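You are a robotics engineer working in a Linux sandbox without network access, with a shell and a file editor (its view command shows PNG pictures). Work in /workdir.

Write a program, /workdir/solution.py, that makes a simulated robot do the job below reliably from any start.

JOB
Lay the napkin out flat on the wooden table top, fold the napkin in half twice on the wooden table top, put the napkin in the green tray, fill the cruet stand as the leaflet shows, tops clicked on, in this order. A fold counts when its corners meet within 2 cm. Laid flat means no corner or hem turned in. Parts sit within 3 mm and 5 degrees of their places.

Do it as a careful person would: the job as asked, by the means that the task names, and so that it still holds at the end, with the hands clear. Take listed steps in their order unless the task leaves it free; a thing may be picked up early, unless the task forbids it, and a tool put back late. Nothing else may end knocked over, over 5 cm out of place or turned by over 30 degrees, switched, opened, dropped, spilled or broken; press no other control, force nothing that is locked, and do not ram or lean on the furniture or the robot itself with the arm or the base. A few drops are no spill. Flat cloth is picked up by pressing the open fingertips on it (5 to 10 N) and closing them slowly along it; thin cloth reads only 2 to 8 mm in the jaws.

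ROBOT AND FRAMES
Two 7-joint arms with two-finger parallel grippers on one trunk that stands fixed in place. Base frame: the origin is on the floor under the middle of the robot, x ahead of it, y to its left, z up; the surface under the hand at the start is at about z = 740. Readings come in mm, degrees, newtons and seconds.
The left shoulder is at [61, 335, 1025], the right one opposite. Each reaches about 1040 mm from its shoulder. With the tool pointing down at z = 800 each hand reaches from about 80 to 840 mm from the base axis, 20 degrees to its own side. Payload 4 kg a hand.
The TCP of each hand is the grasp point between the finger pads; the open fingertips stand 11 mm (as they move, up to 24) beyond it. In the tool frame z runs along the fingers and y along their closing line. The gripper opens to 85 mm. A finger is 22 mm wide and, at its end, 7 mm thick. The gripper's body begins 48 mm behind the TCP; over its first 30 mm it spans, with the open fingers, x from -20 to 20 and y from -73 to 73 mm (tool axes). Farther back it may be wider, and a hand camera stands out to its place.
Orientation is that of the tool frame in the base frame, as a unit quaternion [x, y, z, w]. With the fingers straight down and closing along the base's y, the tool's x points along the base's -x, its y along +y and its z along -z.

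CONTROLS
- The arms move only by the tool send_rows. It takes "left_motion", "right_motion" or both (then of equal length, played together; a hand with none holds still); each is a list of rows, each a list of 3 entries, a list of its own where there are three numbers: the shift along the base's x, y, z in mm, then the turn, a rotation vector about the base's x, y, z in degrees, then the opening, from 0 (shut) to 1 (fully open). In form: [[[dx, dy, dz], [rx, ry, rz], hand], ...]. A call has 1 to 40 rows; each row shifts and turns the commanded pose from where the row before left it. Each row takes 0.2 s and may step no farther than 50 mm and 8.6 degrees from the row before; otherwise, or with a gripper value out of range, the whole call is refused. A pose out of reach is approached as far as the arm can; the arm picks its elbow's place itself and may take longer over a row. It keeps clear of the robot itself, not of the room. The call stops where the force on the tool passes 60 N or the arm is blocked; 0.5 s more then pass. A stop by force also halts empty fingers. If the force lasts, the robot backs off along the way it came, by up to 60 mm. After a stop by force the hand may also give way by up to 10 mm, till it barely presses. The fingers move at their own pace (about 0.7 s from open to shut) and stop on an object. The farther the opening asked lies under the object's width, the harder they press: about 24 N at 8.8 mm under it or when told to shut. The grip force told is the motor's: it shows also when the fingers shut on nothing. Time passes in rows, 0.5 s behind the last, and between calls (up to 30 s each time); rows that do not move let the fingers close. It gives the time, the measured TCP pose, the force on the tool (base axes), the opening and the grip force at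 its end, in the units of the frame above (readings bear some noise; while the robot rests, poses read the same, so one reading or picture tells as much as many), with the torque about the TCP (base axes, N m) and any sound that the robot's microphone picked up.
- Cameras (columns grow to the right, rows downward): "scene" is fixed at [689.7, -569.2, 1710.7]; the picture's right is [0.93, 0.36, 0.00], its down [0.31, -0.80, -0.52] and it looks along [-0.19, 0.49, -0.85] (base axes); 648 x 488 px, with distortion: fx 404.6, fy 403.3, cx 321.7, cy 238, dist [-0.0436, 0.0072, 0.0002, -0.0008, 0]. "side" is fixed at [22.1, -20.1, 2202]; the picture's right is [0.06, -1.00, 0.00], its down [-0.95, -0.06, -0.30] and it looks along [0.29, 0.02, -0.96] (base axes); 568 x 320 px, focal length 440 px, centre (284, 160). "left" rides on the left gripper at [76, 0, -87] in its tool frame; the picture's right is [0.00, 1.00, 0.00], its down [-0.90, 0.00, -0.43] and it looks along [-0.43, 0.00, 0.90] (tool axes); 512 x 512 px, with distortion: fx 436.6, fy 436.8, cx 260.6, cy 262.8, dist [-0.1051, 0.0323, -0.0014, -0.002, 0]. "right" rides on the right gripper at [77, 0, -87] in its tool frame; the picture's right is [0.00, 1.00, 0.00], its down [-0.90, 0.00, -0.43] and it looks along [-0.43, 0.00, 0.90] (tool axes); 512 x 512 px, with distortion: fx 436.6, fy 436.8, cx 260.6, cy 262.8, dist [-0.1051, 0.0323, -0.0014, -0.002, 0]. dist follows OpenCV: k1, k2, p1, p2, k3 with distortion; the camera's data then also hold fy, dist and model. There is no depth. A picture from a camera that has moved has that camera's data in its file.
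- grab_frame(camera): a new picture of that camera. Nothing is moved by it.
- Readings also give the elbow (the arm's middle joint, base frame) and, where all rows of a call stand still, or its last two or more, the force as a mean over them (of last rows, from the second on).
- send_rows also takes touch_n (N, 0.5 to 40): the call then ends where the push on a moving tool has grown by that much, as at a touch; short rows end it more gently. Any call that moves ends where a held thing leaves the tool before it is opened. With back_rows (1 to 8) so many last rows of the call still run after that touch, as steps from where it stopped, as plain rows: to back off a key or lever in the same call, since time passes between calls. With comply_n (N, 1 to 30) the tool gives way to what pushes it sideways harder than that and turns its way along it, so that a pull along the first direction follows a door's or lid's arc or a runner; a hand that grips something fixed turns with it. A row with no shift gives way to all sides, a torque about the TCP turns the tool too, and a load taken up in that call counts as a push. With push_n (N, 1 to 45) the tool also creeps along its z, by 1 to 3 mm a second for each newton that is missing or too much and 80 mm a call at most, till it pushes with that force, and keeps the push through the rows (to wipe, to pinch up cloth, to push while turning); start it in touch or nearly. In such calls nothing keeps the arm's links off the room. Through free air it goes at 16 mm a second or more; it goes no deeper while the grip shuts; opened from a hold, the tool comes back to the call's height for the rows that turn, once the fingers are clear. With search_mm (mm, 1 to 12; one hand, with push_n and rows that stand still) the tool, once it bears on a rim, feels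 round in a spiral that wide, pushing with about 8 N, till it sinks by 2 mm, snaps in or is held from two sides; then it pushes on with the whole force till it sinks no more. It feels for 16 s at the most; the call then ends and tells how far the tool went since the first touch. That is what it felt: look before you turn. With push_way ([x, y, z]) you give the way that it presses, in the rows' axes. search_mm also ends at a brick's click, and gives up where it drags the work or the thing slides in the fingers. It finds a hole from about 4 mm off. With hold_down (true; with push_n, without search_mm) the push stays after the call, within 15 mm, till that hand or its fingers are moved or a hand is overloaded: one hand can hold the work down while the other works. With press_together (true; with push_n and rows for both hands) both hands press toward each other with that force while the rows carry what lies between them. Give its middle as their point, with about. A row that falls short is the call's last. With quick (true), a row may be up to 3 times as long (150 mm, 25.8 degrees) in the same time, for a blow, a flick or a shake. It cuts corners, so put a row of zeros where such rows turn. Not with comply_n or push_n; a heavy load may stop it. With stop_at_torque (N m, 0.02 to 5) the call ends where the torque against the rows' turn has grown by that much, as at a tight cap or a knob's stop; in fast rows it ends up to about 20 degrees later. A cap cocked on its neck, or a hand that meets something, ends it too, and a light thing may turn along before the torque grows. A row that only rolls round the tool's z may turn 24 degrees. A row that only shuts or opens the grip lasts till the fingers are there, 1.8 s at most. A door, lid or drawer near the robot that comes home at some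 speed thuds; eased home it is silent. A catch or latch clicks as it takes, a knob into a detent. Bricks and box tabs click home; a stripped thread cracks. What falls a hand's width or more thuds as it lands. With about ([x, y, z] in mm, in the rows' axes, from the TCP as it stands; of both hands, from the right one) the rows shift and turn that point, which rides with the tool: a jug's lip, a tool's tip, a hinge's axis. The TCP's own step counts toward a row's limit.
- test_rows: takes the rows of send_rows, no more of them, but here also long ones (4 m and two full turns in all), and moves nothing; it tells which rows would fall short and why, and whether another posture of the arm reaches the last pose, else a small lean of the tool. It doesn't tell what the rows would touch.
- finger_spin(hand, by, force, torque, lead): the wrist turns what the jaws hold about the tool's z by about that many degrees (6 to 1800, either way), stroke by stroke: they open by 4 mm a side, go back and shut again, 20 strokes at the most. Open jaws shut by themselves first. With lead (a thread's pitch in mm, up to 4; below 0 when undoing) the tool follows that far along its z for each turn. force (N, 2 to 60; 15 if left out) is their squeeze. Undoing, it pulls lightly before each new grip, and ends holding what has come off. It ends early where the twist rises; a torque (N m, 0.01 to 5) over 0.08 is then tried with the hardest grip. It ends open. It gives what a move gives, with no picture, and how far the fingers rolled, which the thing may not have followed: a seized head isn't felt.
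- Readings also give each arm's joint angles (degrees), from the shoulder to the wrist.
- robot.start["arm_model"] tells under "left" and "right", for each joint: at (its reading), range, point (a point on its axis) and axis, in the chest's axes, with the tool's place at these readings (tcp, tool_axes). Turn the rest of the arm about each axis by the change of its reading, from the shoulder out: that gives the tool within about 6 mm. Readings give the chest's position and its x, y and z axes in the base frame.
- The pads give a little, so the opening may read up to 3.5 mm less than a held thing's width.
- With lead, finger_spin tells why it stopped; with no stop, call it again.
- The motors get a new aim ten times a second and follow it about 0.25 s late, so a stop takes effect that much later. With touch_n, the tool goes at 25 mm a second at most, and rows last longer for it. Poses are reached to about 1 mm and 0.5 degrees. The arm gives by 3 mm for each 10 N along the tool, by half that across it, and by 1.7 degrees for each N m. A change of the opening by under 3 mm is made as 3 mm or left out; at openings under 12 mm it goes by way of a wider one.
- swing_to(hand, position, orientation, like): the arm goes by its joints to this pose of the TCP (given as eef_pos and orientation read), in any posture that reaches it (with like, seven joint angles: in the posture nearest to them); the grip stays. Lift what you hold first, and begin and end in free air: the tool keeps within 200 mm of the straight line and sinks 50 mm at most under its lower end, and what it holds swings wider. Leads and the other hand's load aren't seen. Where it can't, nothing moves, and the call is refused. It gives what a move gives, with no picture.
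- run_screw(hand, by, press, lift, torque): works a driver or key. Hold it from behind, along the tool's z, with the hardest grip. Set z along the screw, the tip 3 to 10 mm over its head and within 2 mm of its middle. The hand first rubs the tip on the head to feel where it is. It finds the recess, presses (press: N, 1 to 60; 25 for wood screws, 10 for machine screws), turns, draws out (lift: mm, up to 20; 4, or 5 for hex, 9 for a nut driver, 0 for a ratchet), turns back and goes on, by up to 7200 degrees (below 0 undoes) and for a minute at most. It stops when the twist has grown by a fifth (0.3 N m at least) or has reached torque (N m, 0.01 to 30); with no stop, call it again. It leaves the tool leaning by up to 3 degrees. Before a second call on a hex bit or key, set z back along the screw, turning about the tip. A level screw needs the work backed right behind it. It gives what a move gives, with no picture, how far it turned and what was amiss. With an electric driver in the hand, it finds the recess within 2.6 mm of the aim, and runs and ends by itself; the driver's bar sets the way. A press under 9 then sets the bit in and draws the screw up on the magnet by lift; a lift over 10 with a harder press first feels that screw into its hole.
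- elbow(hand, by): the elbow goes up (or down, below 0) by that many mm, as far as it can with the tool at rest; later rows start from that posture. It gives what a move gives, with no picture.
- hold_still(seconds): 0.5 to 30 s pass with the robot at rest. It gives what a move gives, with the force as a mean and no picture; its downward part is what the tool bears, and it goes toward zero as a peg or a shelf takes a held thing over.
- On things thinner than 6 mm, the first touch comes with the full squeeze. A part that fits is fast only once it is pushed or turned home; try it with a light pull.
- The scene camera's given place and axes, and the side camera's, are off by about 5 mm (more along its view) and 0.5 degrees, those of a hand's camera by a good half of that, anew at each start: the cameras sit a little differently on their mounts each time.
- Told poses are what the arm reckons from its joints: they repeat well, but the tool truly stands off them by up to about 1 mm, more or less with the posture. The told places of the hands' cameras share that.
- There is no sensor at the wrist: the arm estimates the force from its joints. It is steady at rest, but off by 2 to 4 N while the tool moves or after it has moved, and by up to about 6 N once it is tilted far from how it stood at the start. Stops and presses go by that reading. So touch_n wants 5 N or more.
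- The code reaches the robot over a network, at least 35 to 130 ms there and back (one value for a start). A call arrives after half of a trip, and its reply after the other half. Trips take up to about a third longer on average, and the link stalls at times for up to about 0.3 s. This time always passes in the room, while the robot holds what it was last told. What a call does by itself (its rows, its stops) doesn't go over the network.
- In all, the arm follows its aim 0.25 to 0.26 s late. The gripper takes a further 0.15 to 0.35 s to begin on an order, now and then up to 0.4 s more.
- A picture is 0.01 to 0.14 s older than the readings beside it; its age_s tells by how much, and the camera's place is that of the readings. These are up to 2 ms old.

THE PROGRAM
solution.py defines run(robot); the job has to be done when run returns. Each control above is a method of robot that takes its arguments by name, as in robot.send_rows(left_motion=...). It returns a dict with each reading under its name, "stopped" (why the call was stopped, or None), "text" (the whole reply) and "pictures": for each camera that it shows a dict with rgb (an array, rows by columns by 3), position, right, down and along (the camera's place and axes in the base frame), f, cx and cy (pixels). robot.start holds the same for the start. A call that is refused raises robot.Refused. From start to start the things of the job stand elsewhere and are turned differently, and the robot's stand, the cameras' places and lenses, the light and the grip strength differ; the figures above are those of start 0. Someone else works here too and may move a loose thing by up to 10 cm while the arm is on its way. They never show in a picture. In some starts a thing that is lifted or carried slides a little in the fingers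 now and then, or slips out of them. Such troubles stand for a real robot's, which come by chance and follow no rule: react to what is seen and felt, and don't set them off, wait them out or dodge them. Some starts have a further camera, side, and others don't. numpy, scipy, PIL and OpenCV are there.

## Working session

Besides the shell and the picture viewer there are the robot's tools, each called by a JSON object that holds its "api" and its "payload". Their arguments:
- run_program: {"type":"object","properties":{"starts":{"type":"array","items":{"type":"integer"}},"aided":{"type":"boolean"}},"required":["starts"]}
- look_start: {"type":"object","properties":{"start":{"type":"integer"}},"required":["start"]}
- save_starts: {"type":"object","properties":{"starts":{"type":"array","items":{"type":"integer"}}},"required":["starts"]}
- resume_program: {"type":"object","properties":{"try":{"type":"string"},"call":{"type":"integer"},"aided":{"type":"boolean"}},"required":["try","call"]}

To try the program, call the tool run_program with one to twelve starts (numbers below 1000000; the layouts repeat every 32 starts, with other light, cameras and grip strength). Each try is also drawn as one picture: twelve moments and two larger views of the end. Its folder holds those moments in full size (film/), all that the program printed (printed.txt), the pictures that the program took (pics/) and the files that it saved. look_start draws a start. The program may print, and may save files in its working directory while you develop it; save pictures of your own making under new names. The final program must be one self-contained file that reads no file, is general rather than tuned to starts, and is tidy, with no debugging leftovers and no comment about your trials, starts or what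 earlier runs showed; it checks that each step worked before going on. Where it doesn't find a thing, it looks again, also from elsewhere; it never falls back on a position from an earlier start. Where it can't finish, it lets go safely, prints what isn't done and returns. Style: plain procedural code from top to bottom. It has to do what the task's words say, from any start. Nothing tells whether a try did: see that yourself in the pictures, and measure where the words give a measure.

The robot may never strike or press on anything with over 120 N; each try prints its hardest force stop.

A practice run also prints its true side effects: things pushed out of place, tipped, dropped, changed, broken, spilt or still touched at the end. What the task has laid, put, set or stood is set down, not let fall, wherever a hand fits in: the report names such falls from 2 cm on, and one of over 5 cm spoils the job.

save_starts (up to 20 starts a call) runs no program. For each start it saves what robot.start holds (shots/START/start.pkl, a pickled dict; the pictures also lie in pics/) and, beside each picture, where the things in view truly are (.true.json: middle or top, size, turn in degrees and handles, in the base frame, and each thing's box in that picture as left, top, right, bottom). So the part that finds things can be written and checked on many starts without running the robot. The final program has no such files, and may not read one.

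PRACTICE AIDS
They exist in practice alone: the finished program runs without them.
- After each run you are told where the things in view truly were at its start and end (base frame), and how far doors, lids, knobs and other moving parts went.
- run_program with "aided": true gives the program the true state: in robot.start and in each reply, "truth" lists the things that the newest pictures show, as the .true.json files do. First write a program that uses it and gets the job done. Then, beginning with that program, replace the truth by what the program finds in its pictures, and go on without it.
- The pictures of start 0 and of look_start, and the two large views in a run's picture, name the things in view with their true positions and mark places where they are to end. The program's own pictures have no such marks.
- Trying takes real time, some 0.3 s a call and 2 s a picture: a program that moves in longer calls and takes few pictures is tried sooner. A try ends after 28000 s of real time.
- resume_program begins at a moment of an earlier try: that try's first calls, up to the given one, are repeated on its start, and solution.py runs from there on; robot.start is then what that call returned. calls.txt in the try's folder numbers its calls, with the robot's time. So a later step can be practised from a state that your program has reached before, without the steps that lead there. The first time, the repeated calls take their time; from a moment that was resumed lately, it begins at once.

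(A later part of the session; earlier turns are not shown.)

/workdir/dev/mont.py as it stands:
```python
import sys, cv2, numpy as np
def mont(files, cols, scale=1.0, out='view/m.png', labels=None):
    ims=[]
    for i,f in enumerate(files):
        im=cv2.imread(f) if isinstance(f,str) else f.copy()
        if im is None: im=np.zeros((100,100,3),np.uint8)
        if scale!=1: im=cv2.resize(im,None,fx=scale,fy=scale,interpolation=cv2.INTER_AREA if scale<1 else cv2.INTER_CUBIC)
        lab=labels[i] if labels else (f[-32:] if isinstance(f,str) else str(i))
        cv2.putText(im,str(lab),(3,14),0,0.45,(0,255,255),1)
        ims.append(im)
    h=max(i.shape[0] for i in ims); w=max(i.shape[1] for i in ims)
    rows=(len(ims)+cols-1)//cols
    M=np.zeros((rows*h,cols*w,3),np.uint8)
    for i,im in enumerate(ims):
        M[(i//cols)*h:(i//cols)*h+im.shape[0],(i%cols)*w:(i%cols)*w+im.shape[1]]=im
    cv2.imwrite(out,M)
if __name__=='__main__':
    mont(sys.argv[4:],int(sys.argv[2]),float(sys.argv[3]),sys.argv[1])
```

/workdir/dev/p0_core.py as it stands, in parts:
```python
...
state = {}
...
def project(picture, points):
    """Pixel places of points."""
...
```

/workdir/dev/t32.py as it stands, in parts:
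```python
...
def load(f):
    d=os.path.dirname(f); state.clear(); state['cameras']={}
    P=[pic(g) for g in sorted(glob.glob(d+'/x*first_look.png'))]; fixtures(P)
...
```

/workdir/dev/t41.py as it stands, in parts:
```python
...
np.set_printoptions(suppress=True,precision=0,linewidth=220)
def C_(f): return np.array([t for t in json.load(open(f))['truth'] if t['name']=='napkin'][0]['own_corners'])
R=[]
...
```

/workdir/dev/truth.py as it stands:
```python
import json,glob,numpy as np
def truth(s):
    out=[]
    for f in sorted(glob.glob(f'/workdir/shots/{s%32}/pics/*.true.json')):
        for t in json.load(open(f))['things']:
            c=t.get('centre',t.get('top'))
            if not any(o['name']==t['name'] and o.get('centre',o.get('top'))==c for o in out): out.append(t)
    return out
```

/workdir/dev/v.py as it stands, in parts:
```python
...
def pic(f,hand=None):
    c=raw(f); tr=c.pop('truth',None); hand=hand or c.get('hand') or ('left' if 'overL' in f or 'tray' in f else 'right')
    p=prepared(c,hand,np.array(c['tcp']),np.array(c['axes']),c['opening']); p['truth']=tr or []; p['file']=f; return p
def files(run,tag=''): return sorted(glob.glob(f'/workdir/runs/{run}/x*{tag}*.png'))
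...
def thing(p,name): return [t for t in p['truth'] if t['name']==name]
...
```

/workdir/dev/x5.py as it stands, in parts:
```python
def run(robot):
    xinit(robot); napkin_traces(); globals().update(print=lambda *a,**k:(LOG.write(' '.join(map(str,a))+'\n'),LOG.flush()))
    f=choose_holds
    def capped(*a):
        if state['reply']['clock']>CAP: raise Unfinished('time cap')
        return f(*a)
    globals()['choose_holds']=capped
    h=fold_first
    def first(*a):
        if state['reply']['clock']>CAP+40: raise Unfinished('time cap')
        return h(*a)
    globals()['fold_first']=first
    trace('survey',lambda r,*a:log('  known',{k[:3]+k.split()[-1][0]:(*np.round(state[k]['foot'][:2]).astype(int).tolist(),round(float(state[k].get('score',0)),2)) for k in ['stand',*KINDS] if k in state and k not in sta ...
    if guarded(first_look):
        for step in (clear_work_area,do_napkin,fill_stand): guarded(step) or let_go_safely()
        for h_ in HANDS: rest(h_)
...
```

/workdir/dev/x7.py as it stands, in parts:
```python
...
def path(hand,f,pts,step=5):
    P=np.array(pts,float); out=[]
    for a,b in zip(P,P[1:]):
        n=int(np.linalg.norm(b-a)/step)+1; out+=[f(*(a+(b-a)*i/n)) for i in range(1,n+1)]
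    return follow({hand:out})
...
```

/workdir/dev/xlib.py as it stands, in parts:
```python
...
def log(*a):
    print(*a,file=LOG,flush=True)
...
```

View /workdir/view/a.png

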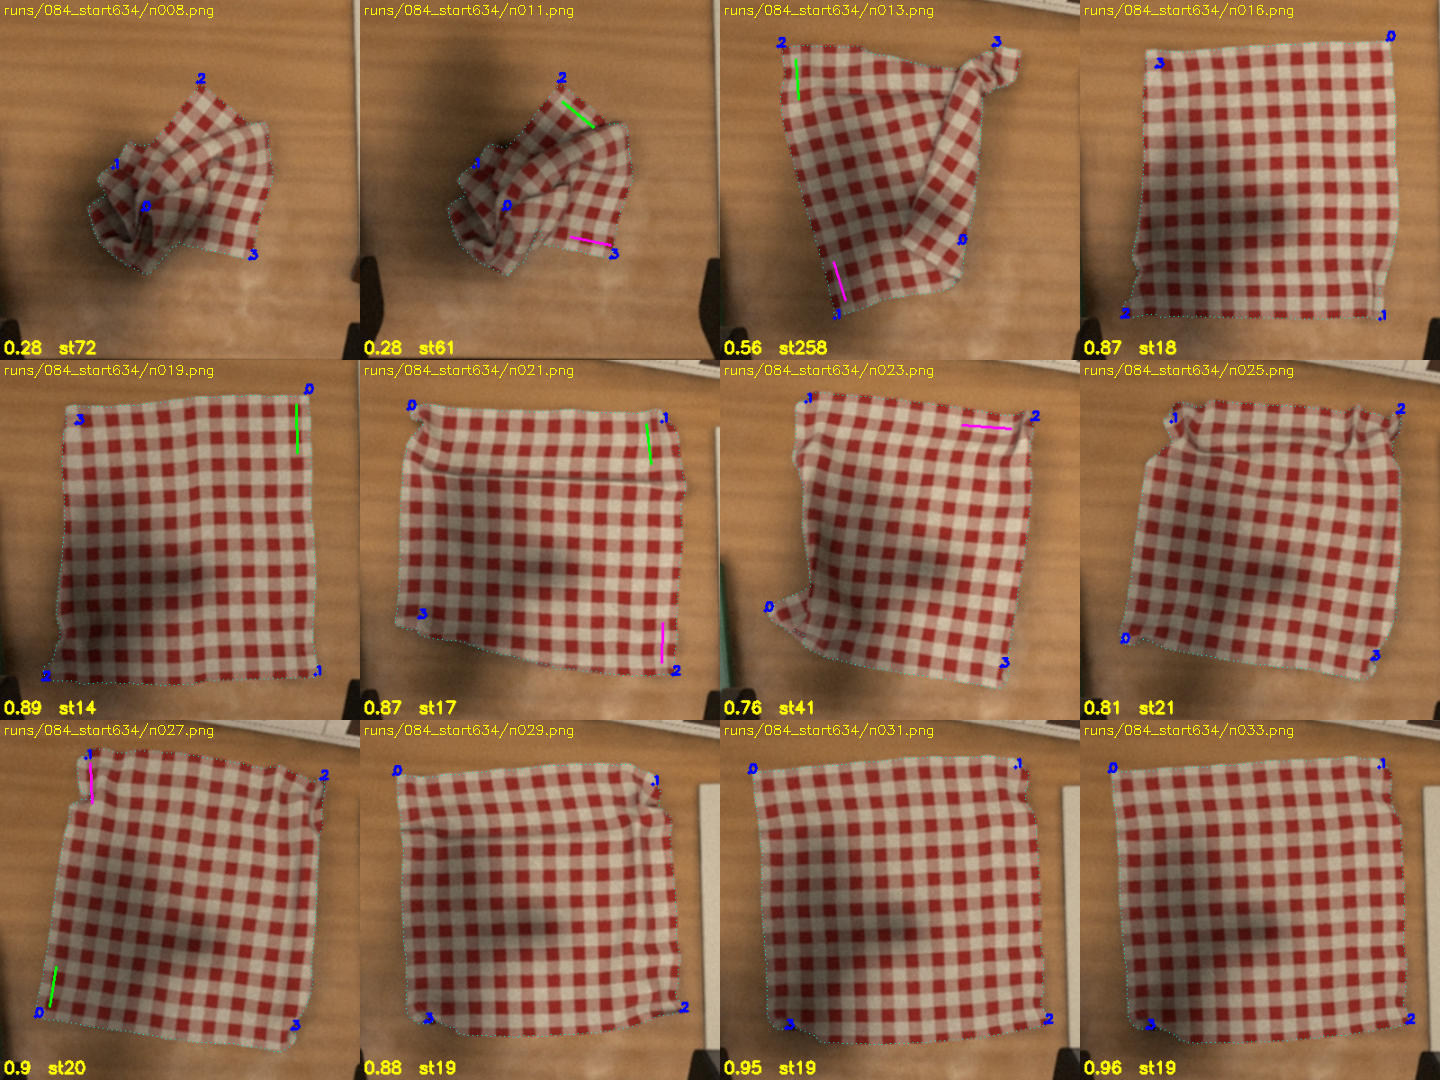

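```bash
cd /workdir; for s in 615 636; do grep -v '^[0-9]' runs/084_start$s/log.txt | awk '/^fold_first/{f=1; print p} {p=$0} f{print} /UNFINISHED|DONE do_nap/{exit}' | grep -E "SEE|holds|pinch|laid|stopped|short|limit|test|draw_ap|MEET|fold_|tray" | cut -c1-150; ls runs/084_start$s | grep -E "fold_first"; done; python3 dev/t41.py 084 2>&1 | tail -22 | cut -c1-200; grep -v '^[0-9]' runs/084_start615/log.txt | grep -n -E "^  stand|known" | head -5 | cut -c1-150
```

```text
  SEE n027.png 0.99  st4 sides [317. 308. 311. 309.] z [1. 1. 1. 1.] top 750.0 mid [ 509. -178.]
fold_first {} c215 t322
  pinch 38 l yaw 0 lean 18 o2.2 r yaw 0 lean 0 o2.2
  laid [ 550. -319.] [550. -54.] span 287 l o2.2 err 2 r o2.2 err 1
fold_second  18 c230 t358
  SEE n030.png 0.26 gap 30 st5 sides [163. 153. 156. 162.] z [1. 6. 2. 2.] top 758.0 mid [ 464. -114.]
  MEET estinf 0.26 gap 30 st5 (0, 1) [[384, -189, 1], [412, -200, 6], [391, -194, 2], [386, -192, 2]]
  SEE n032.png 0.26 gap 30 st5 sides [164. 154. 156. 162.] z [1. 6. 2. 2.] top 758.0 mid [ 463. -113.]
  holds Ca span 142 way 1 angle 50 final False worth [np.float64(0.68), np.float64(0.46)]
  pinch 44 l yaw 3 lean 0 o1.4 r yaw -84 lean 0 o2.2
  laid [ 350. -174.] [ 691. -174.] span 131 l o1.4 err 1 r o2.2 err 2
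  SEE n034.png 0.31  st26 sides [195. 136. 143. 263.] z [1. 1. 1. 1.] top 782.0 mid [ 630. -110.]
  holds CC span 169 way -1 angle 136 final True worth [np.float64(0.98), np.float64(0.93)]
  pinch 44 l yaw 48 lean 0 o2.2 r yaw 42 lean 0 o2.5
  laid [ 763. -174.] [ 373. -174.] span 209 l o2.2 err 1 r o2.5 err 1
  SEE n036.png 0.86  st19 sides [288. 288. 293. 307.] z [15.  1.  1.  4.] top 759.0 mid [ 506. -182.]
draw_apart   85 26 c304 t496
draw_apart   85 26 c310 t506
draw_apart   85 27 c316 t520
  SEE n038.png 0.92  st32 sides [316. 290. 310. 306.] z [12.  1.  1.  4.] top 755.0 mid [ 516. -184.]
draw_apart   0 68 c331 t541
  SEE n040.png 0.95  st29 sides [310. 309. 306. 304.] z [8. 1. 1. 4.] top 755.0 mid [ 518. -189.]
draw_apart   0 22 c345 t562
  SEE n042.png 0.95  st28 sides [308. 302. 307. 314.] z [8. 1. 1. 4.] top 755.0 mid [ 518. -188.]
x029_fold_first-{}.json
x029_fold_first-{}.png
  SEE n018.png 0.99  st6 sides [310. 310. 310. 306.] z [1. 1. 1. 1.] top 749.0 mid [497.  14.]
fold_first {} c151 t248
  pinch 38 l yaw 1 lean 0 o2.0 r yaw 1 lean 0 o2.0
  laid [ 496. -144.] [496. 121.] span 283 l o2.0 err 0 r o2.0 err 2
fold_second  -0 c166 t286
  SEE n021.png 0.26 gap 22 st4 sides [158. 156. 152. 156.] z [1. 1. 1. 3.] top 759.0 mid [406.  61.]
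  MEET est8 0.26 gap 22 st4 (1, 0) [[322, -9, 1], [342, -19, 1], [338, -16, 1], [333, -18, 3]]
  tray {'foot': array([417.3, 323.2, 740. ]), 'yaw': np.float64(2.413221305015458), 'score': 1.0369059098819176}
  SEE n023.png 0.26 gap 22 st4 sides [159. 157. 153. 154.] z [1. 1. 1. 3.] top 759.0 mid [407.  61.]
  SEE n024.png 0.26 gap 21 st4 sides [155. 159. 157. 157.] z [1. 1. 1. 3.] top 758.0 mid [571.  96.]
put_in_tray {} c204 t371
  pinch 60 l yaw 34 lean 3 o2.3
  SEE n025.png 0.26 gap 19 st11 sides [166. 159. 158. 153.] z [6. 6. 6. 9.] top 774.0 mid [411. 333.]
  tray {'foot': array([417.5, 323.4, 740. ]), 'yaw': np.float64(2.496892412943411), 'score': 0.9989517028646977}
  in tray
  MEET est11 0.26 gap 19 st11 (1, 0) [[481, 245, 6], [493, 260, 6], [491, 257, 6], [489, 258, 9]]
x020_fold_first-{}.json
x020_fold_first-{}.png
/workdir/dev/t41.py:21: RuntimeWarning: Mean of empty slice.
  R=np.array(R); print(R.mean(0).round(1)[:,:2].tolist(),R.std(0).round(1)[:,:2].tolist())
numpy/_core/_methods.py:144: RuntimeWarning: invalid value encountered in scalar divide
  ret = ret.dtype.type(ret / rcount)
Traceback (most recent call last):
  File "/workdir/dev/t41.py", line 21, in <module>
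    R=np.array(R); print(R.mean(0).round(1)[:,:2].tolist(),R.std(0).round(1)[:,:2].tolist())
                         ~~~~~~~~~~~~~~~~~~^^^^^^
IndexError: invalid index to scalar variable.
3:  known {'stas': (448, -420, 0.45), 'oilc': (726, -279, 0.69), 'vinc': (684, -621, 0.56), 'ches': (655, -397, 0.54), 'chis': (630, -476, 0.53), 'fir
24:  stand x009 [ 446. -419.  748.] s0.48 err [ 2.4 -0.9  0. ] 0.3
32:  known {'stas': (477, -477, 0.4), 'oilc': (519, -548, 0.89), 'vinc': (684, -621, 0.57), 'ches': (480, -571, 0.7), 'chis': (577, -439, 0.53), 'firp
33:  stand x012 [ 475. -474.  748.] s0.50 err [0.9 1.2 0. ] 0.0
143:  known {'stas': (476, -481, 0.4), 'oilc': (517, -552, 0.89), 'vinc': (684, -622, 0.53), 'ches': (477, -575, 0.69), 'chis': (576, -445, 0.53), 'fi
```

```bash
cd /workdir; cat > dev/t45.py <<'EOF'
import sys; sys.path.insert(0,'/workdir/dev')
from v import *
# strip after fold 1: true corner offsets; plan views of strip and folded napkin
ims=[]
for run in sys.argv[1:]:
    state.clear(); state.update(cameras={},placed=[]); P=[pic(f) for f in files(run,'first_look')]
    for f in files(run,'fold_first'):
        p=pic(f); T=thing(p,'napkin')
        if not T: continue
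        C=np.array(T[0]['own_corners']); o=np.argsort(C[:,0]); near,far=C[o[:2]],C[o[2:]]
        n=int(f.split('/x')[-1][:3]); g=files(run,'')[n]; q=pic(g); D=np.array(thing(q,'napkin')[0]['own_corners'])
        print(run,'near',o[:2],(near[1]-near[0]).tolist(),near[:,2]-740,'far',o[2:],(far[1]-far[0]).tolist(),far[:,2]-740,'| after',(D[o]-D[o[0]]).astype(int).tolist())
        for pp,mid,CC,h in ((p,C.mean(0)+[0,70,0],C,190),(q,D.mean(0)+[60,60,0],D,110)):
            s=np.linspace(-h,h,380); G=np.stack(np.meshgrid(mid[0]-s,mid[1]-s,[741.],indexing='ij'),-1)[:,:,0]
            im=cv2.remap(pp['rgb'][:,:,::-1].copy(),project(pp,G).astype(np.float32),None,cv2.INTER_CUBIC)
            for i,c in enumerate(CC):
                u=(int((mid[1]-c[1]+h)*190/h),int((mid[0]-c[0]+h)*190/h)); cv2.circle(im,u,2,(255,0,0),-1); cv2.putText(im,str(i),u,0,0.4,(255,255,0),1)
            cv2.putText(im,run[-3:],(4,372),0,0.6,(0,255,255),2); ims.append(im)
while len(ims)%4: ims.append(ims[0]*0)
cv2.imwrite('/workdir/view/a.png',np.vstack([np.hstack(ims[i:i+4]) for i in range(0,min(len(ims),12),4)]))
EOF
python3 dev/t45.py 084_start{615,636,618,624,638} 083_start{588,589} 084_start{628,629,631,633,639} 083_start{577,578,582,584,585,587,593,595,598}
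```

```text
084_start615 near [0 3] [3.0, -2.0, 1.0] [1. 2.] far [1 2] [3.0, -2.0, 1.0] [1. 2.] | after [[0, 0, 0], [2, -3, 1], [28, -11, 5], [7, -5, 1]]
084_start636 near [2 1] [5.0, -4.0, 0.0] [1. 1.] far [0 3] [0.0, 2.0, 0.0] [1. 1.] | after [[0, 0, 0], [4, -3, 0], [-16, 7, 0], [-5, -2, 2]]
084_start618 near [0 1] [3.0, 1.0, 0.0] [1. 1.] far [3 2] [6.0, 0.0, -8.0] [9. 1.] | after [[0, 0, 0], [3, 0, 0], [-7, -11, 0], [-6, -13, 0]]
084_start624 near [0 1] [6.0, 2.0, 0.0] [1. 1.] far [3 2] [12.0, 3.0, -1.0] [2. 1.] | after [[0, 0, 0], [6, 1, 0], [-6, -1, 1], [-7, -5, 1]]
084_start638 near [2 3] [4.0, 2.0, -3.0] [10.  7.] far [1 0] [5.0, 6.0, 0.0] [1. 1.] | after [[0, 0, 0], [5, -1, -2], [7, 0, 2], [11, -8, 1]]
083_start588 near [0 3] [7.0, -2.0, 11.0] [ 1. 12.] far [1 2] [12.0, -13.0, -6.0] [9. 3.] | after [[0, 0, 0], [7, -2, 11], [304, 18, 19], [313, 19, 25]]
083_start589 near [2 1] [3.0, 3.0, 4.0] [1. 5.] far [3 0] [2.0, 0.0, 0.0] [1. 1.] | after [[0, 0, 0], [3, 3, 4], [312, 20, 14], [311, 19, 23]]
084_start628 near [0 1] [5.0, 0.0, 0.0] [1. 1.] far [3 2] [8.0, 0.0, -1.0] [2. 1.] | after [[0, 0, 0], [5, 1, 0], [-3, -2, 1], [-3, -5, 2]]
084_start629 near [0 1] [5.0, 1.0, 0.0] [1. 1.] far [3 2] [6.0, 2.0, -1.0] [2. 1.] | after [[0, 0, 0], [5, -1, 0], [-3, -4, 1], [-1, -9, 3]]
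084_start631 near [0 1] [0.0, 3.0, -1.0] [2. 1.] far [3 2] [5.0, 3.0, -3.0] [4. 1.] | after [[0, 0, 0], [0, 3, -1], [2, -4, 0], [5, -5, 9]]
084_start633 near [0 1] [2.0, 1.0, 0.0] [1. 1.] far [3 2] [7.0, 1.0, -2.0] [3. 1.] | after [[0, 0, 0], [3, 1, 0], [-7, 4, 1], [-6, -1, 1]]
084_start639 near [0 1] [5.0, 2.0, 0.0] [1. 1.] far [3 2] [8.0, 5.0, -1.0] [2. 1.] | after [[0, 0, 0], [4, 3, 0], [-2, -2, 1], [-1, -4, 2]]
083_start577 near [0 1] [1.0, -1.0, -3.0] [4. 1.] far [3 2] [6.0, 4.0, -1.0] [2. 1.] | after [[0, 0, 0], [1, -1, -3], [306, 9, 17], [312, 8, 18]]
083_start578 near [0 3] [10.0, -3.0, 0.0] [1. 1.] far [2 1] [1.0, -3.0, -3.0] [4. 1.] | after [[0, 0, 0], [10, -3, 0], [311, 19, 25], [313, 16, 19]]
083_start582 near [0 1] [7.0, 3.0, 0.0] [1. 1.] far [3 2] [8.0, 8.0, -2.0] [3. 1.] | after [[0, 0, 0], [7, 3, 0], [309, 12, 19], [317, 14, 21]]
083_start584 near [0 3] [3.0, -3.0, 1.0] [1. 2.] far [1 2] [3.0, 0.0, 0.0] [1. 1.] | after [[0, 0, 0], [3, -3, 1], [311, 22, 18], [307, 6, 33]]
083_start585 near [0 3] [4.0, -2.0, 1.0] [1. 2.] far [1 2] [2.0, 0.0, 1.0] [1. 2.] | after [[0, 0, 0], [4, -2, 1], [312, 13, 18], [309, 9, 27]]
083_start587 near [0 1] [6.0, 2.0, -7.0] [8. 1.] far [3 2] [12.0, 4.0, -3.0] [4. 1.] | after [[0, 0, 0], [6, 2, -7], [305, 14, 14], [316, 15, 16]]
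083_start593 near [1 0] [3.0, -1.0, 0.0] [1. 1.] far [2 3] [3.0, -3.0, 0.0] [1. 1.] | after [[0, 0, 0], [3, -2, 0], [312, 18, 18], [312, 18, 20]]
083_start595 near [1 0] [1.0, -2.0, 0.0] [1. 1.] far [3 2] [3.0, 1.0, 0.0] [3. 3.] | after [[0, 0, 0], [1, -3, 0], [307, 10, 27], [310, 9, 27]]
083_start598 near [0 1] [3.0, 3.0, -1.0] [2. 1.] far [3 2] [8.0, 6.0, 0.0] [7. 7.] | after [[0, 0, 0], [2, 3, -1], [306, 13, 18], [309, 14, 23]]
```

View /workdir/view/a.png

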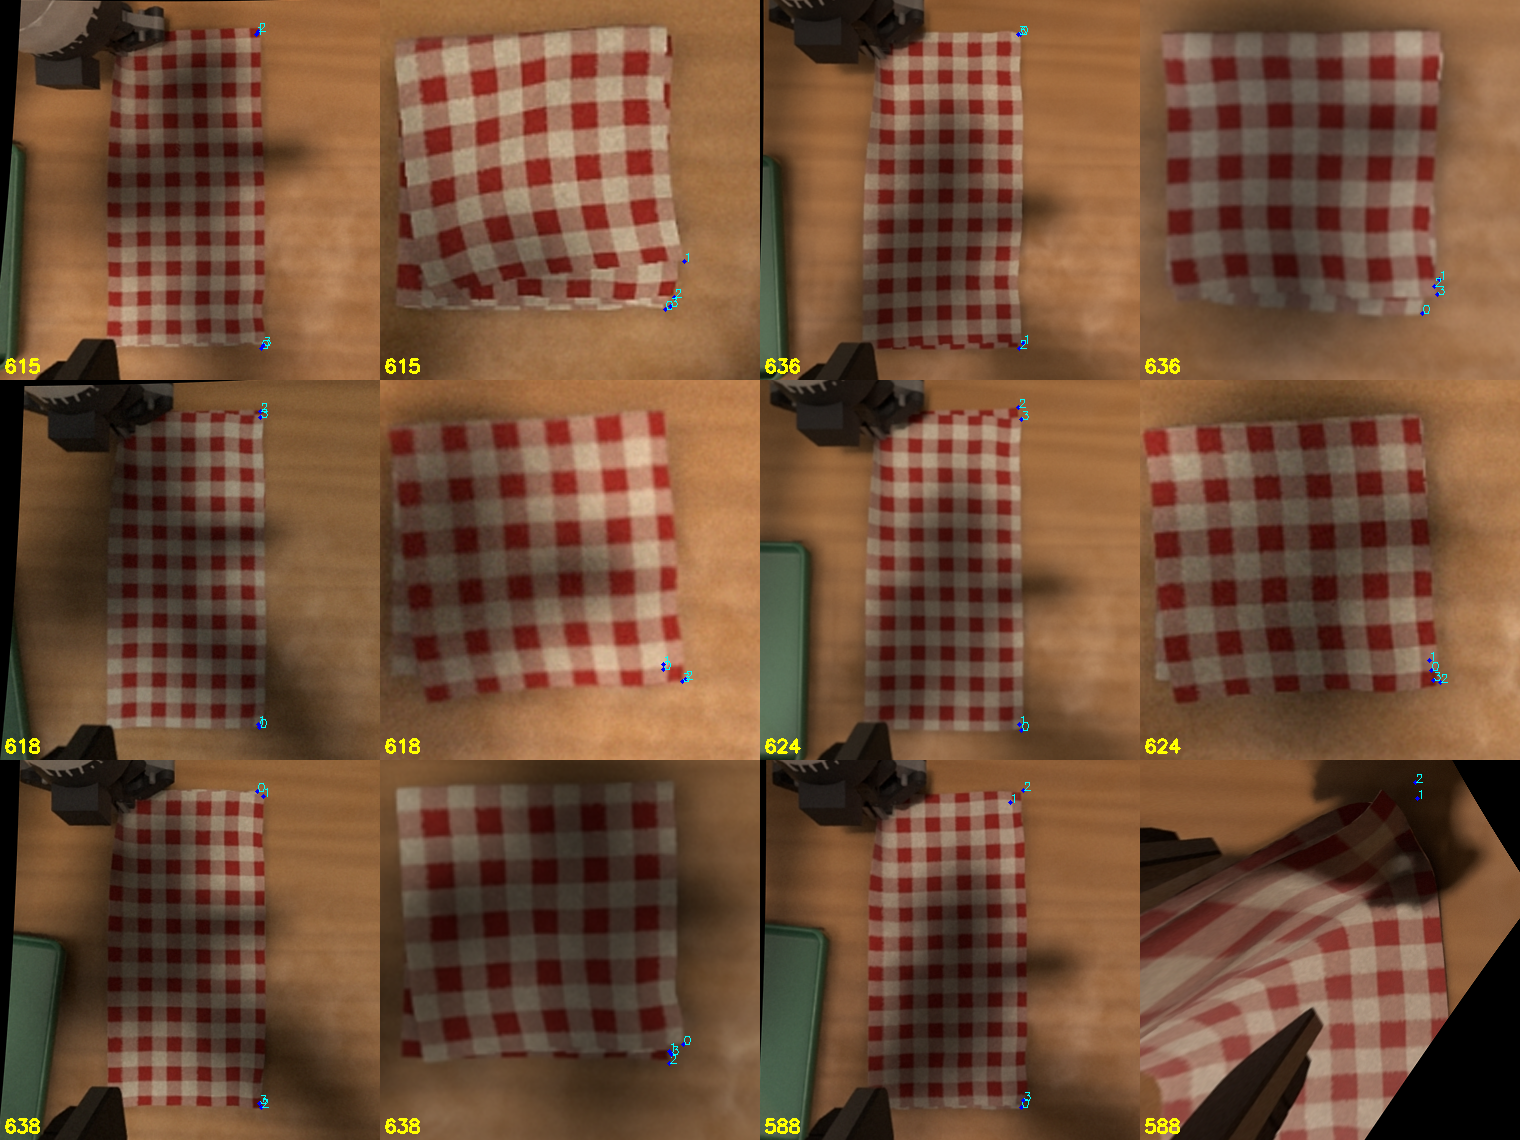

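```bash
cd /workdir; grep -n -A32 "^def turn_out" dev/old/0620/p7_napkin.py dev/old/*.py dev/old/*/*.py 2>/dev/null | head -50 | cut -c1-220
```

```text
dev/old/0620/p7_napkin.py:378:def turn_out(shape):
dev/old/0620/p7_napkin.py-379-    """Opens the corners that are turned under: the shut fingers roll each one back till its tip springs free, then wipe it outward."""
dev/old/0620/p7_napkin.py-380-    corners, tries = as_rectangle(shape)[0], 0
dev/old/0620/p7_napkin.py-381-    for corner in corners:
dev/old/0620/p7_napkin.py-382-        hinge = shape["outline"][np.argmin(np.linalg.norm(shape["outline"] - corner, axis=1))]
dev/old/0620/p7_napkin.py-383-        outward = unit(unit(corner - hinge) + unit(corner - corners.mean(0)))
dev/old/0620/p7_napkin.py-384-        if distance(hinge, corner) < 10.5 or bulge(shape, hinge - outward * 8 + np.mgrid[-4:5:2, -4:5:2].reshape(2, -1).T, 50) < 4:
dev/old/0620/p7_napkin.py-385-            continue
dev/old/0620/p7_napkin.py-386-        ways = []
dev/old/0620/p7_napkin.py-387-        for hand in HANDS:
dev/old/0620/p7_napkin.py-388-            for yaw in heading(outward) + np.array([90, -90]):
dev/old/0620/p7_napkin.py-389-                poses = [tip_pose(hand, at_height(hinge + outward * out, TABLE + up), yaw) for out, up in ROLL_BACK + WIPE_OUT]
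dev/old/0620/p7_napkin.py-390-                poses = [{hand: (point + UP * 7 * abs(axes[2, 1]), axes)} for point, axes in poses]
dev/old/0620/p7_napkin.py-391-                ways.append((np.mean([strain(hand, pose[hand], 0) for pose in poses]) + (hand == "right") / 4, hand, poses))
dev/old/0620/p7_napkin.py-392-        _, hand, poses = min(ways, key=lambda way: way[0])
dev/old/0620/p7_napkin.py-393-        rest(HANDS[hand == "left"])
dev/old/0620/p7_napkin.py-394-        if come_over(poses[0], 0, 35):
dev/old/0620/p7_napkin.py-395-            follow(route(poses[:1], 10), touch_n=10)
dev/old/0620/p7_napkin.py-396-            follow(route(poses[1:len(ROLL_BACK)], 3.5))
dev/old/0620/p7_napkin.py-397-            follow(route(poses[len(ROLL_BACK):], 7))
dev/old/0620/p7_napkin.py-398-            withdraw(hand, 50)
dev/old/0620/p7_napkin.py-399-            tries += 1
dev/old/0620/p7_napkin.py-400-    return tries
dev/old/0620/p7_napkin.py-401-
dev/old/0620/p7_napkin.py-402-
dev/old/0620/p7_napkin.py-403-def on_free_wood(shape):
dev/old/0620/p7_napkin.py-404-    line = np.c_[shape["outline"], np.zeros(len(shape["outline"])) + TABLE]
dev/old/0620/p7_napkin.py-405-    return board_distance(line[:, :2]).min() > -5 and room_at(line).min() > -5
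dev/old/0620/p7_napkin.py-406-
dev/old/0620/p7_napkin.py-407-
dev/old/0620/p7_napkin.py-408-def lay_flat():
dev/old/0620/p7_napkin.py-409-    """Works on the napkin until it lies flat on the wood. Each time that it has been spread, its small faults are tried in turn."""
dev/old/0620/p7_napkin.py-410-    passes, misses, remedies = 0, 0, []
--
dev/old/p7_0515.py:376:def turn_out(shape):
dev/old/p7_0515.py-377-    """Opens the corners that are turned under: the shut fingers roll each one back till its tip springs free, then wipe it outward."""
dev/old/p7_0515.py-378-    corners, tries = as_rectangle(shape)[0], 0
dev/old/p7_0515.py-379-    for corner in corners:
dev/old/p7_0515.py-380-        hinge = shape["outline"][np.argmin(np.linalg.norm(shape["outline"] - corner, axis=1))]
dev/old/p7_0515.py-381-        outward = unit(unit(corner - hinge) + unit(corner - corners.mean(0)))
dev/old/p7_0515.py-382-        if distance(hinge, corner) < 10.5 or bulge(shape, hinge - outward * 8 + np.mgrid[-4:5:2, -4:5:2].reshape(2, -1).T, 50) < 4:
dev/old/p7_0515.py-383-            continue
dev/old/p7_0515.py-384-        ways = []
dev/old/p7_0515.py-385-        for hand in HANDS:
dev/old/p7_0515.py-386-            for yaw in heading(outward) + np.array([90, -90]):
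dev/old/p7_0515.py-387-                poses = [tip_pose(hand, at_height(hinge + outward * out, TABLE + up), yaw) for out, up in ROLL_BACK + WIPE_OUT]
dev/old/p7_0515.py-388-                poses = [{hand: (point + UP * 7 * abs(axes[2, 1]), axes)} for point, axes in poses]
dev/old/p7_0515.py-389-                ways.append((np.mean([strain(hand, pose[hand], 0) for pose in poses]) + (hand == "right") / 4, hand, poses))
dev/old/p7_0515.py-390-        _, hand, poses = min(ways, key=lambda way: way[0])
dev/old/p7_0515.py-391-        rest(HANDS[hand == "left"])
```

```bash
cd /workdir; cat > dev/t46.py <<'EOF'
import re,glob,json,numpy as np,sys
rows=[]
for run in sorted(sum((glob.glob(f'/workdir/runs/{r}_*') for r in sys.argv[1:]),[])):
    L=[l for l in open(run+'/log.txt') if not l[0].isdigit()]; last=None; cur=None; k=0
    for l in L:
        m=re.search(r'SEE n(\d+).png ([\d.]+)',l)
        if m:
            f=glob.glob(f'{run}/x{m[1]}_*.json')[0]; T=[t for t in json.load(open(f))['truth'] if t['name']=='napkin']
            if cur and 'jaw' in cur: cur['after']=float(m[2]); rows.append(cur)
            cur=None; last=(m[1],float(m[2]),np.array(T[0]['own_corners']))
        m=re.search(r'holds (\w\w) span (\d+) way (-?\d) angle (-?\d+) final (\w+) worth (.*)',l)
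        if m: k+=1; cur=dict(run=run[-12:],n=last[0],before=last[1],C=last[2],kind=m[1],span=int(m[2]),way=int(m[3]),ang=int(m[4]),final=m[5],k=k,w=[float(x) for x in re.findall(r'\d\.\d+',m[6])])
        if cur and "'touch_n': 12" in l and 'P' not in cur:
            cur['P']=[np.array(x.split(),float) for x in re.findall(r'[lr]\[([^\]]*)\]',l)]
        m=re.search(r'laid .* span (\d+) l o([\d.]+) err \d+ r o([\d.]+)',l)
        if m and cur: cur['jaw']=(float(m[2]),float(m[3])); cur['wide']=int(m[1])
for r in rows:
    D=[np.linalg.norm(r['C'][:,:2]-p[:2],axis=1) for p in r['P']]; ids=[int(np.argmin(np.abs(d-40))) if np.abs(d-40).min()<16 else None for d in D]
    r['true']='adj' if None not in ids and (ids[0]-ids[1])%2 else 'diag' if None not in ids else 'one' if ids!=[None,None] else 'none'
for t in ('adj','one','diag','none'):
    print('==',t)
    for r in sorted([r for r in rows if r['true']==t and r['before']<0.8],key=lambda r:r['after']): print(f"{r['run'][:3]}_{r['run'][-3:]} n{r['n']} k{r['k']} {r['before']:.2f}->{r['after']:.2f} {r['kind']} {r['final'][0]} sp{r['span']}/{r['wide']} way{r['way']} a{r['ang']} w{r['w']} j{r['jaw']}")
EOF
python3 dev/t46.py 081 083 084
```

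```text
== adj
084_637 n015 k3 0.30->0.26 CC F sp184/180 way-1 a102 w[0.64, 0.19] j(2.5, 2.5)
081_533 n030 k3 0.35->0.36 CC F sp197/191 way-1 a43 w[0.55, 0.94] j(3.3, 2.2)
081_533 n033 k4 0.36->0.42 Ca F sp243/265 way-1 a77 w[0.63, 0.33] j(4.1, 1.9)
084_637 n010 k1 0.29->0.43 Ca F sp140/217 way1 a-158 w[1.05, 0.34] j(1.9, 1.9)
084_637 n018 k4 0.26->0.47 CC F sp140/168 way1 a85 w[0.22, 0.65] j(3.7, 11.2)
084_634 n011 k1 0.28->0.56 CC F sp141/226 way1 a6 w[1.05, 0.95] j(2.0, 2.0)
084_633 n030 k3 0.63->0.62 CC F sp271/263 way-1 a4 w[0.43, 0.73] j(2.4, 2.0)
081_513 n010 k1 0.30->0.66 CC F sp157/222 way1 a41 w[0.62, 1.05] j(3.1, 2.0)
081_523 n031 k2 0.40->0.66 CC F sp249/239 way1 a178 w[1.04, 0.6] j(2.4, 2.0)
081_535 n042 k4 0.59->0.66 CC T sp228/225 way1 a177 w[0.91, 0.09] j(2.0, 2.0)
083_577 n010 k1 0.30->0.66 CC F sp157/222 way1 a41 w[0.37, 1.05] j(3.6, 2.2)
081_513 n012 k2 0.66->0.72 CC T sp233/222 way1 a-11 w[0.77, 1.05] j(1.7, 2.0)
084_633 n035 k5 0.65->0.72 aC F sp160/142 way-1 a71 w[0.58, 0.95] j(1.5, 2.0)
083_581 n011 k2 0.75->0.73 CC T sp227/205 way1 a-171 w[0.74, 0.77] j(2.7, 1.5)
084_637 n024 k7 0.60->0.74 CC T sp149/148 way1 a117 w[0.62, 0.86] j(1.6, 1.9)
081_521 n010 k1 0.38->0.76 CC T sp189/207 way1 a23 w[0.84, 1.05] j(1.8, 2.1)
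081_521 n012 k2 0.76->0.79 CC T sp174/159 way-1 a86 w[0.97, 1.05] j(2.8, 2.1)
083_588 n010 k1 0.33->0.79 CC T sp150/172 way1 a19 w[0.92, 0.57] j(2.0, 2.0)
081_529 n035 k5 0.74->0.81 aC F sp200/190 way1 a-177 w[0.57, 1.01] j(2.0, 2.0)
084_634 n023 k5 0.76->0.81 CC F sp176/175 way1 a86 w[0.85, 0.88] j(1.6, 2.0)
084_636 n010 k1 0.33->0.81 CC T sp164/206 way1 a32 w[0.35, 1.05] j(2.3, 2.0)
083_581 n017 k5 0.79->0.83 CC T sp204/176 way1 a89 w[1.05, 0.75] j(2.4, 2.1)
083_588 n012 k2 0.79->0.85 CC T sp217/205 way-1 a84 w[1.03, 0.42] j(2.0, 2.0)
083_584 n009 k1 0.29->0.86 CC T sp140/222 way1 a26 w[0.97, 1.05] j(1.9, 1.9)
083_593 n010 k1 0.34->0.86 CC T sp159/208 way1 a33 w[0.46, 1.05] j(1.5, 2.0)
084_615 n034 k4 0.31->0.86 CC T sp169/209 way-1 a136 w[0.98, 0.93] j(2.2, 2.5)
081_529 n010 k1 0.34->0.87 CC T sp160/206 way1 a33 w[0.39, 1.05] j(2.0, 2.0)
084_634 n013 k2 0.56->0.87 CC T sp230/206 way-1 a12 w[0.67, 1.05] j(2.0, 2.0)
083_578 n010 k1 0.35->0.88 Ca F sp157/171 way1 a16 w[1.0, 0.32] j(2.1, 2.1)
081_518 n034 k4 0.72->0.89 CC T sp239/222 way1 a16 w[1.05, 1.05] j(2.0, 2.0)
083_589 n010 k1 0.35->0.89 CC T sp157/214 way1 a13 w[0.62, 1.05] j(2.4, 1.9)
083_585 n010 k1 0.38->0.90 CC T sp190/210 way1 a23 w[0.82, 1.05] j(1.5, 2.0)
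083_595 n009 k1 0.34->0.90 CC T sp160/190 way1 a12 w[0.6, 1.05] j(2.0, 2.0)
084_633 n011 k1 0.37->0.90 CC T sp178/216 way1 a19 w[0.88, 1.05] j(2.0, 8.3)
083_577 n012 k2 0.66->0.91 CC T sp175/207 way-1 a67 w[1.0, 1.05] j(2.5, 1.4)
084_631 n015 k1 0.44->0.91 Ca F sp207/207 way1 a54 w[0.91, 0.39] j(2.1, 2.1)
081_525 n019 k2 0.71->0.92 CC T sp205/213 way-1 a85 w[0.69, 1.05] j(1.6, 1.9)
084_639 n011 k1 0.37->0.92 CC T sp181/221 way1 a19 w[1.04, 1.05] j(2.0, 2.0)
081_515 n012 k1 0.35->0.93 CC T sp185/222 way1 a28 w[0.82, 1.05] j(1.9, 1.9)
081_521 n014 k3 0.79->0.93 CC T sp233/214 way1 a-1 w[1.05, 1.05] j(1.8, 2.1)
083_582 n010 k1 0.35->0.93 CC T sp172/205 way1 a17 w[0.95, 1.05] j(2.2, 2.2)
083_587 n010 k1 0.37->0.93 CC T sp187/208 way1 a8 w[0.7, 1.05] j(2.0, 2.3)
084_624 n015 k1 0.46->0.93 CC T sp221/222 way1 a78 w[1.05, 1.05] j(2.0, 2.0)
084_628 n010 k1 0.37->0.93 CC T sp170/222 way1 a27 w[1.03, 1.05] j(2.0, 2.0)
081_518 n011 k1 0.35->0.94 CC T sp172/207 way1 a17 w[0.98, 1.05] j(2.0, 2.0)
081_520 n009 k1 0.29->0.94 CC T sp141/222 way1 a26 w[0.99, 1.05] j(1.9, 1.9)
084_618 n012 k1 0.37->0.94 CC T sp179/213 way1 a18 w[0.95, 1.05] j(2.1, 2.1)
081_512 n012 k1 0.39->0.95 CC T sp204/206 way1 a40 w[1.05, 1.05] j(2.0, 2.0)
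081_523 n010 k1 0.37->0.95 CC T sp186/205 way1 a7 w[0.76, 1.05] j(2.0, 2.0)
081_523 n033 k3 0.66->0.95 CC T sp219/206 way-1 a34 w[0.85, 1.05] j(2.0, 2.0)
081_527 n011 k2 0.78->0.95 CC T sp237/207 way1 a-4 w[1.04, 1.05] j(1.8, 2.1)
081_533 n009 k1 0.34->0.95 CC T sp160/205 way1 a22 w[0.99, 1.05] j(1.9, 1.9)
083_598 n014 k2 0.79->0.95 CC T sp220/221 way-1 a79 w[1.05, 1.05] j(2.1, 2.1)
084_629 n010 k1 0.34->0.95 CC T sp160/222 way1 a22 w[1.0, 1.05] j(2.0, 2.0)
== one
084_615 n032 k3 0.26->0.31 Ca F sp142/131 way1 a50 w[0.68, 0.46] j(1.4, 2.2)
081_527 n037 k5 0.76->0.32 CC T sp177/177 way-1 a91 w[1.05, 0.75] j(2.1, 0.0)
084_637 n020 k5 0.47->0.50 Ca F sp158/267 way1 a131 w[0.3, 0.58] j(3.1, 1.9)
081_529 n030 k3 0.42->0.56 Ca F sp229/256 way-1 a170 w[1.05, 0.58] j(2.0, 2.4)
084_637 n022 k6 0.50->0.60 aa F sp180/169 way-1 a92 w[0.6, 0.59] j(1.9, 1.9)
084_637 n028 k9 0.58->0.61 aa F sp222/231 way-1 a21 w[0.28, 0.58] j(1.9, 1.9)
083_581 n013 k3 0.73->0.65 aC F sp237/268 way1 a112 w[0.56, 0.94] j(2.1, 2.4)
084_633 n033 k4 0.62->0.65 aC F sp254/239 way1 a60 w[0.54, 0.64] j(2.0, 2.0)
081_513 n014 k3 0.72->0.70 Ca F sp163/144 way1 a90 w[0.96, 0.6] j(2.0, 2.0)
081_518 n032 k3 0.58->0.72 CC T sp211/217 way-1 a28 w[0.42, 1.05] j(2.4, 2.0)
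084_638 n010 k1 0.33->0.72 CC T sp148/176 way1 a27 w[0.78, 0.96] j(1.7, 2.0)
081_513 n028 k8 0.79->0.73 CC T sp199/191 way1 a90 w[0.84, 0.76] j(2.0, 2.0)
081_529 n033 k4 0.56->0.74 aa F sp160/142 way1 a143 w[0.59, 0.6] j(1.5, 2.0)
083_581 n009 k1 0.37->0.75 Ca F sp149/158 way1 a27 w[1.01, 0.55] j(2.1, 2.1)
081_527 n035 k4 0.62->0.76 CC T sp177/159 way1 a54 w[1.0, 0.86] j(2.1, 2.1)
081_513 n030 k9 0.73->0.77 CC T sp173/165 way1 a89 w[0.98, 0.64] j(2.0, 1.7)
081_527 n009 k1 0.37->0.78 CC T sp172/177 way1 a17 w[0.62, 1.05] j(2.1, 2.1)
081_513 n026 k7 0.73->0.79 CC T sp177/163 way-1 a94 w[0.83, 0.8] j(10.9, 2.0)
083_581 n015 k4 0.65->0.79 Ca F sp186/158 way-1 a144 w[0.74, 0.55] j(2.1, 2.1)
083_598 n012 k1 0.35->0.79 CC T sp159/173 way1 a22 w[0.63, 1.05] j(2.3, 2.1)
081_513 n016 k4 0.70->0.80 CC T sp197/191 way-1 a86 w[0.75, 1.05] j(2.0, 2.0)
084_615 n013 k1 0.36->0.83 CC T sp170/229 way1 a40 w[0.18, 1.05] j(2.2, 2.2)
081_525 n012 k1 0.35->0.86 CC T sp155/221 way1 a13 w[0.62, 1.05] j(1.9, 1.9)
081_515 n035 k2 0.41->0.88 CC T sp175/209 way-1 a142 w[0.83, 0.66] j(1.5, 2.2)
081_535 n015 k1 0.41->0.90 CC T sp196/205 way1 a29 w[0.98, 0.83] j(2.0, 2.0)
084_638 n012 k2 0.72->0.91 CC T sp237/225 way1 a6 w[0.36, 0.75] j(2.0, 2.0)
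== diag
084_637 n012 k2 0.43->0.30 aC F sp194/264 way1 a41 w[0.57, 0.66] j(2.8, 1.9)
== none
081_533 n028 k2 0.20->0.35 CC T sp142/93 way1 a2 w[0.52, 0.63] j(3.0, 3.0)
084_637 n031 k10 0.61->0.51 Ca F sp187/183 way1 a88 w[0.9, 0.58] j(1.9, 1.9)
081_518 n030 k2 0.49->0.58 CC F sp254/250 way1 a1 w[0.24, 0.92] j(2.4, 2.0)
084_637 n026 k8 0.74->0.58 aa F sp157/151 way1 a53 w[0.57, 0.57] j(2.5, 2.5)
081_535 n040 k3 0.30->0.59 CC T sp161/136 way1 a162 w[0.08, 0.48] j(2.7, 2.3)
081_527 n032 k3 0.58->0.62 Ca F sp252/267 way-1 a156 w[0.91, 0.36] j(2.1, 2.1)
084_633 n028 k2 0.25->0.63 CC F sp143/129 way1 a49 w[0.61, 0.97] j(2.0, 2.0)
```

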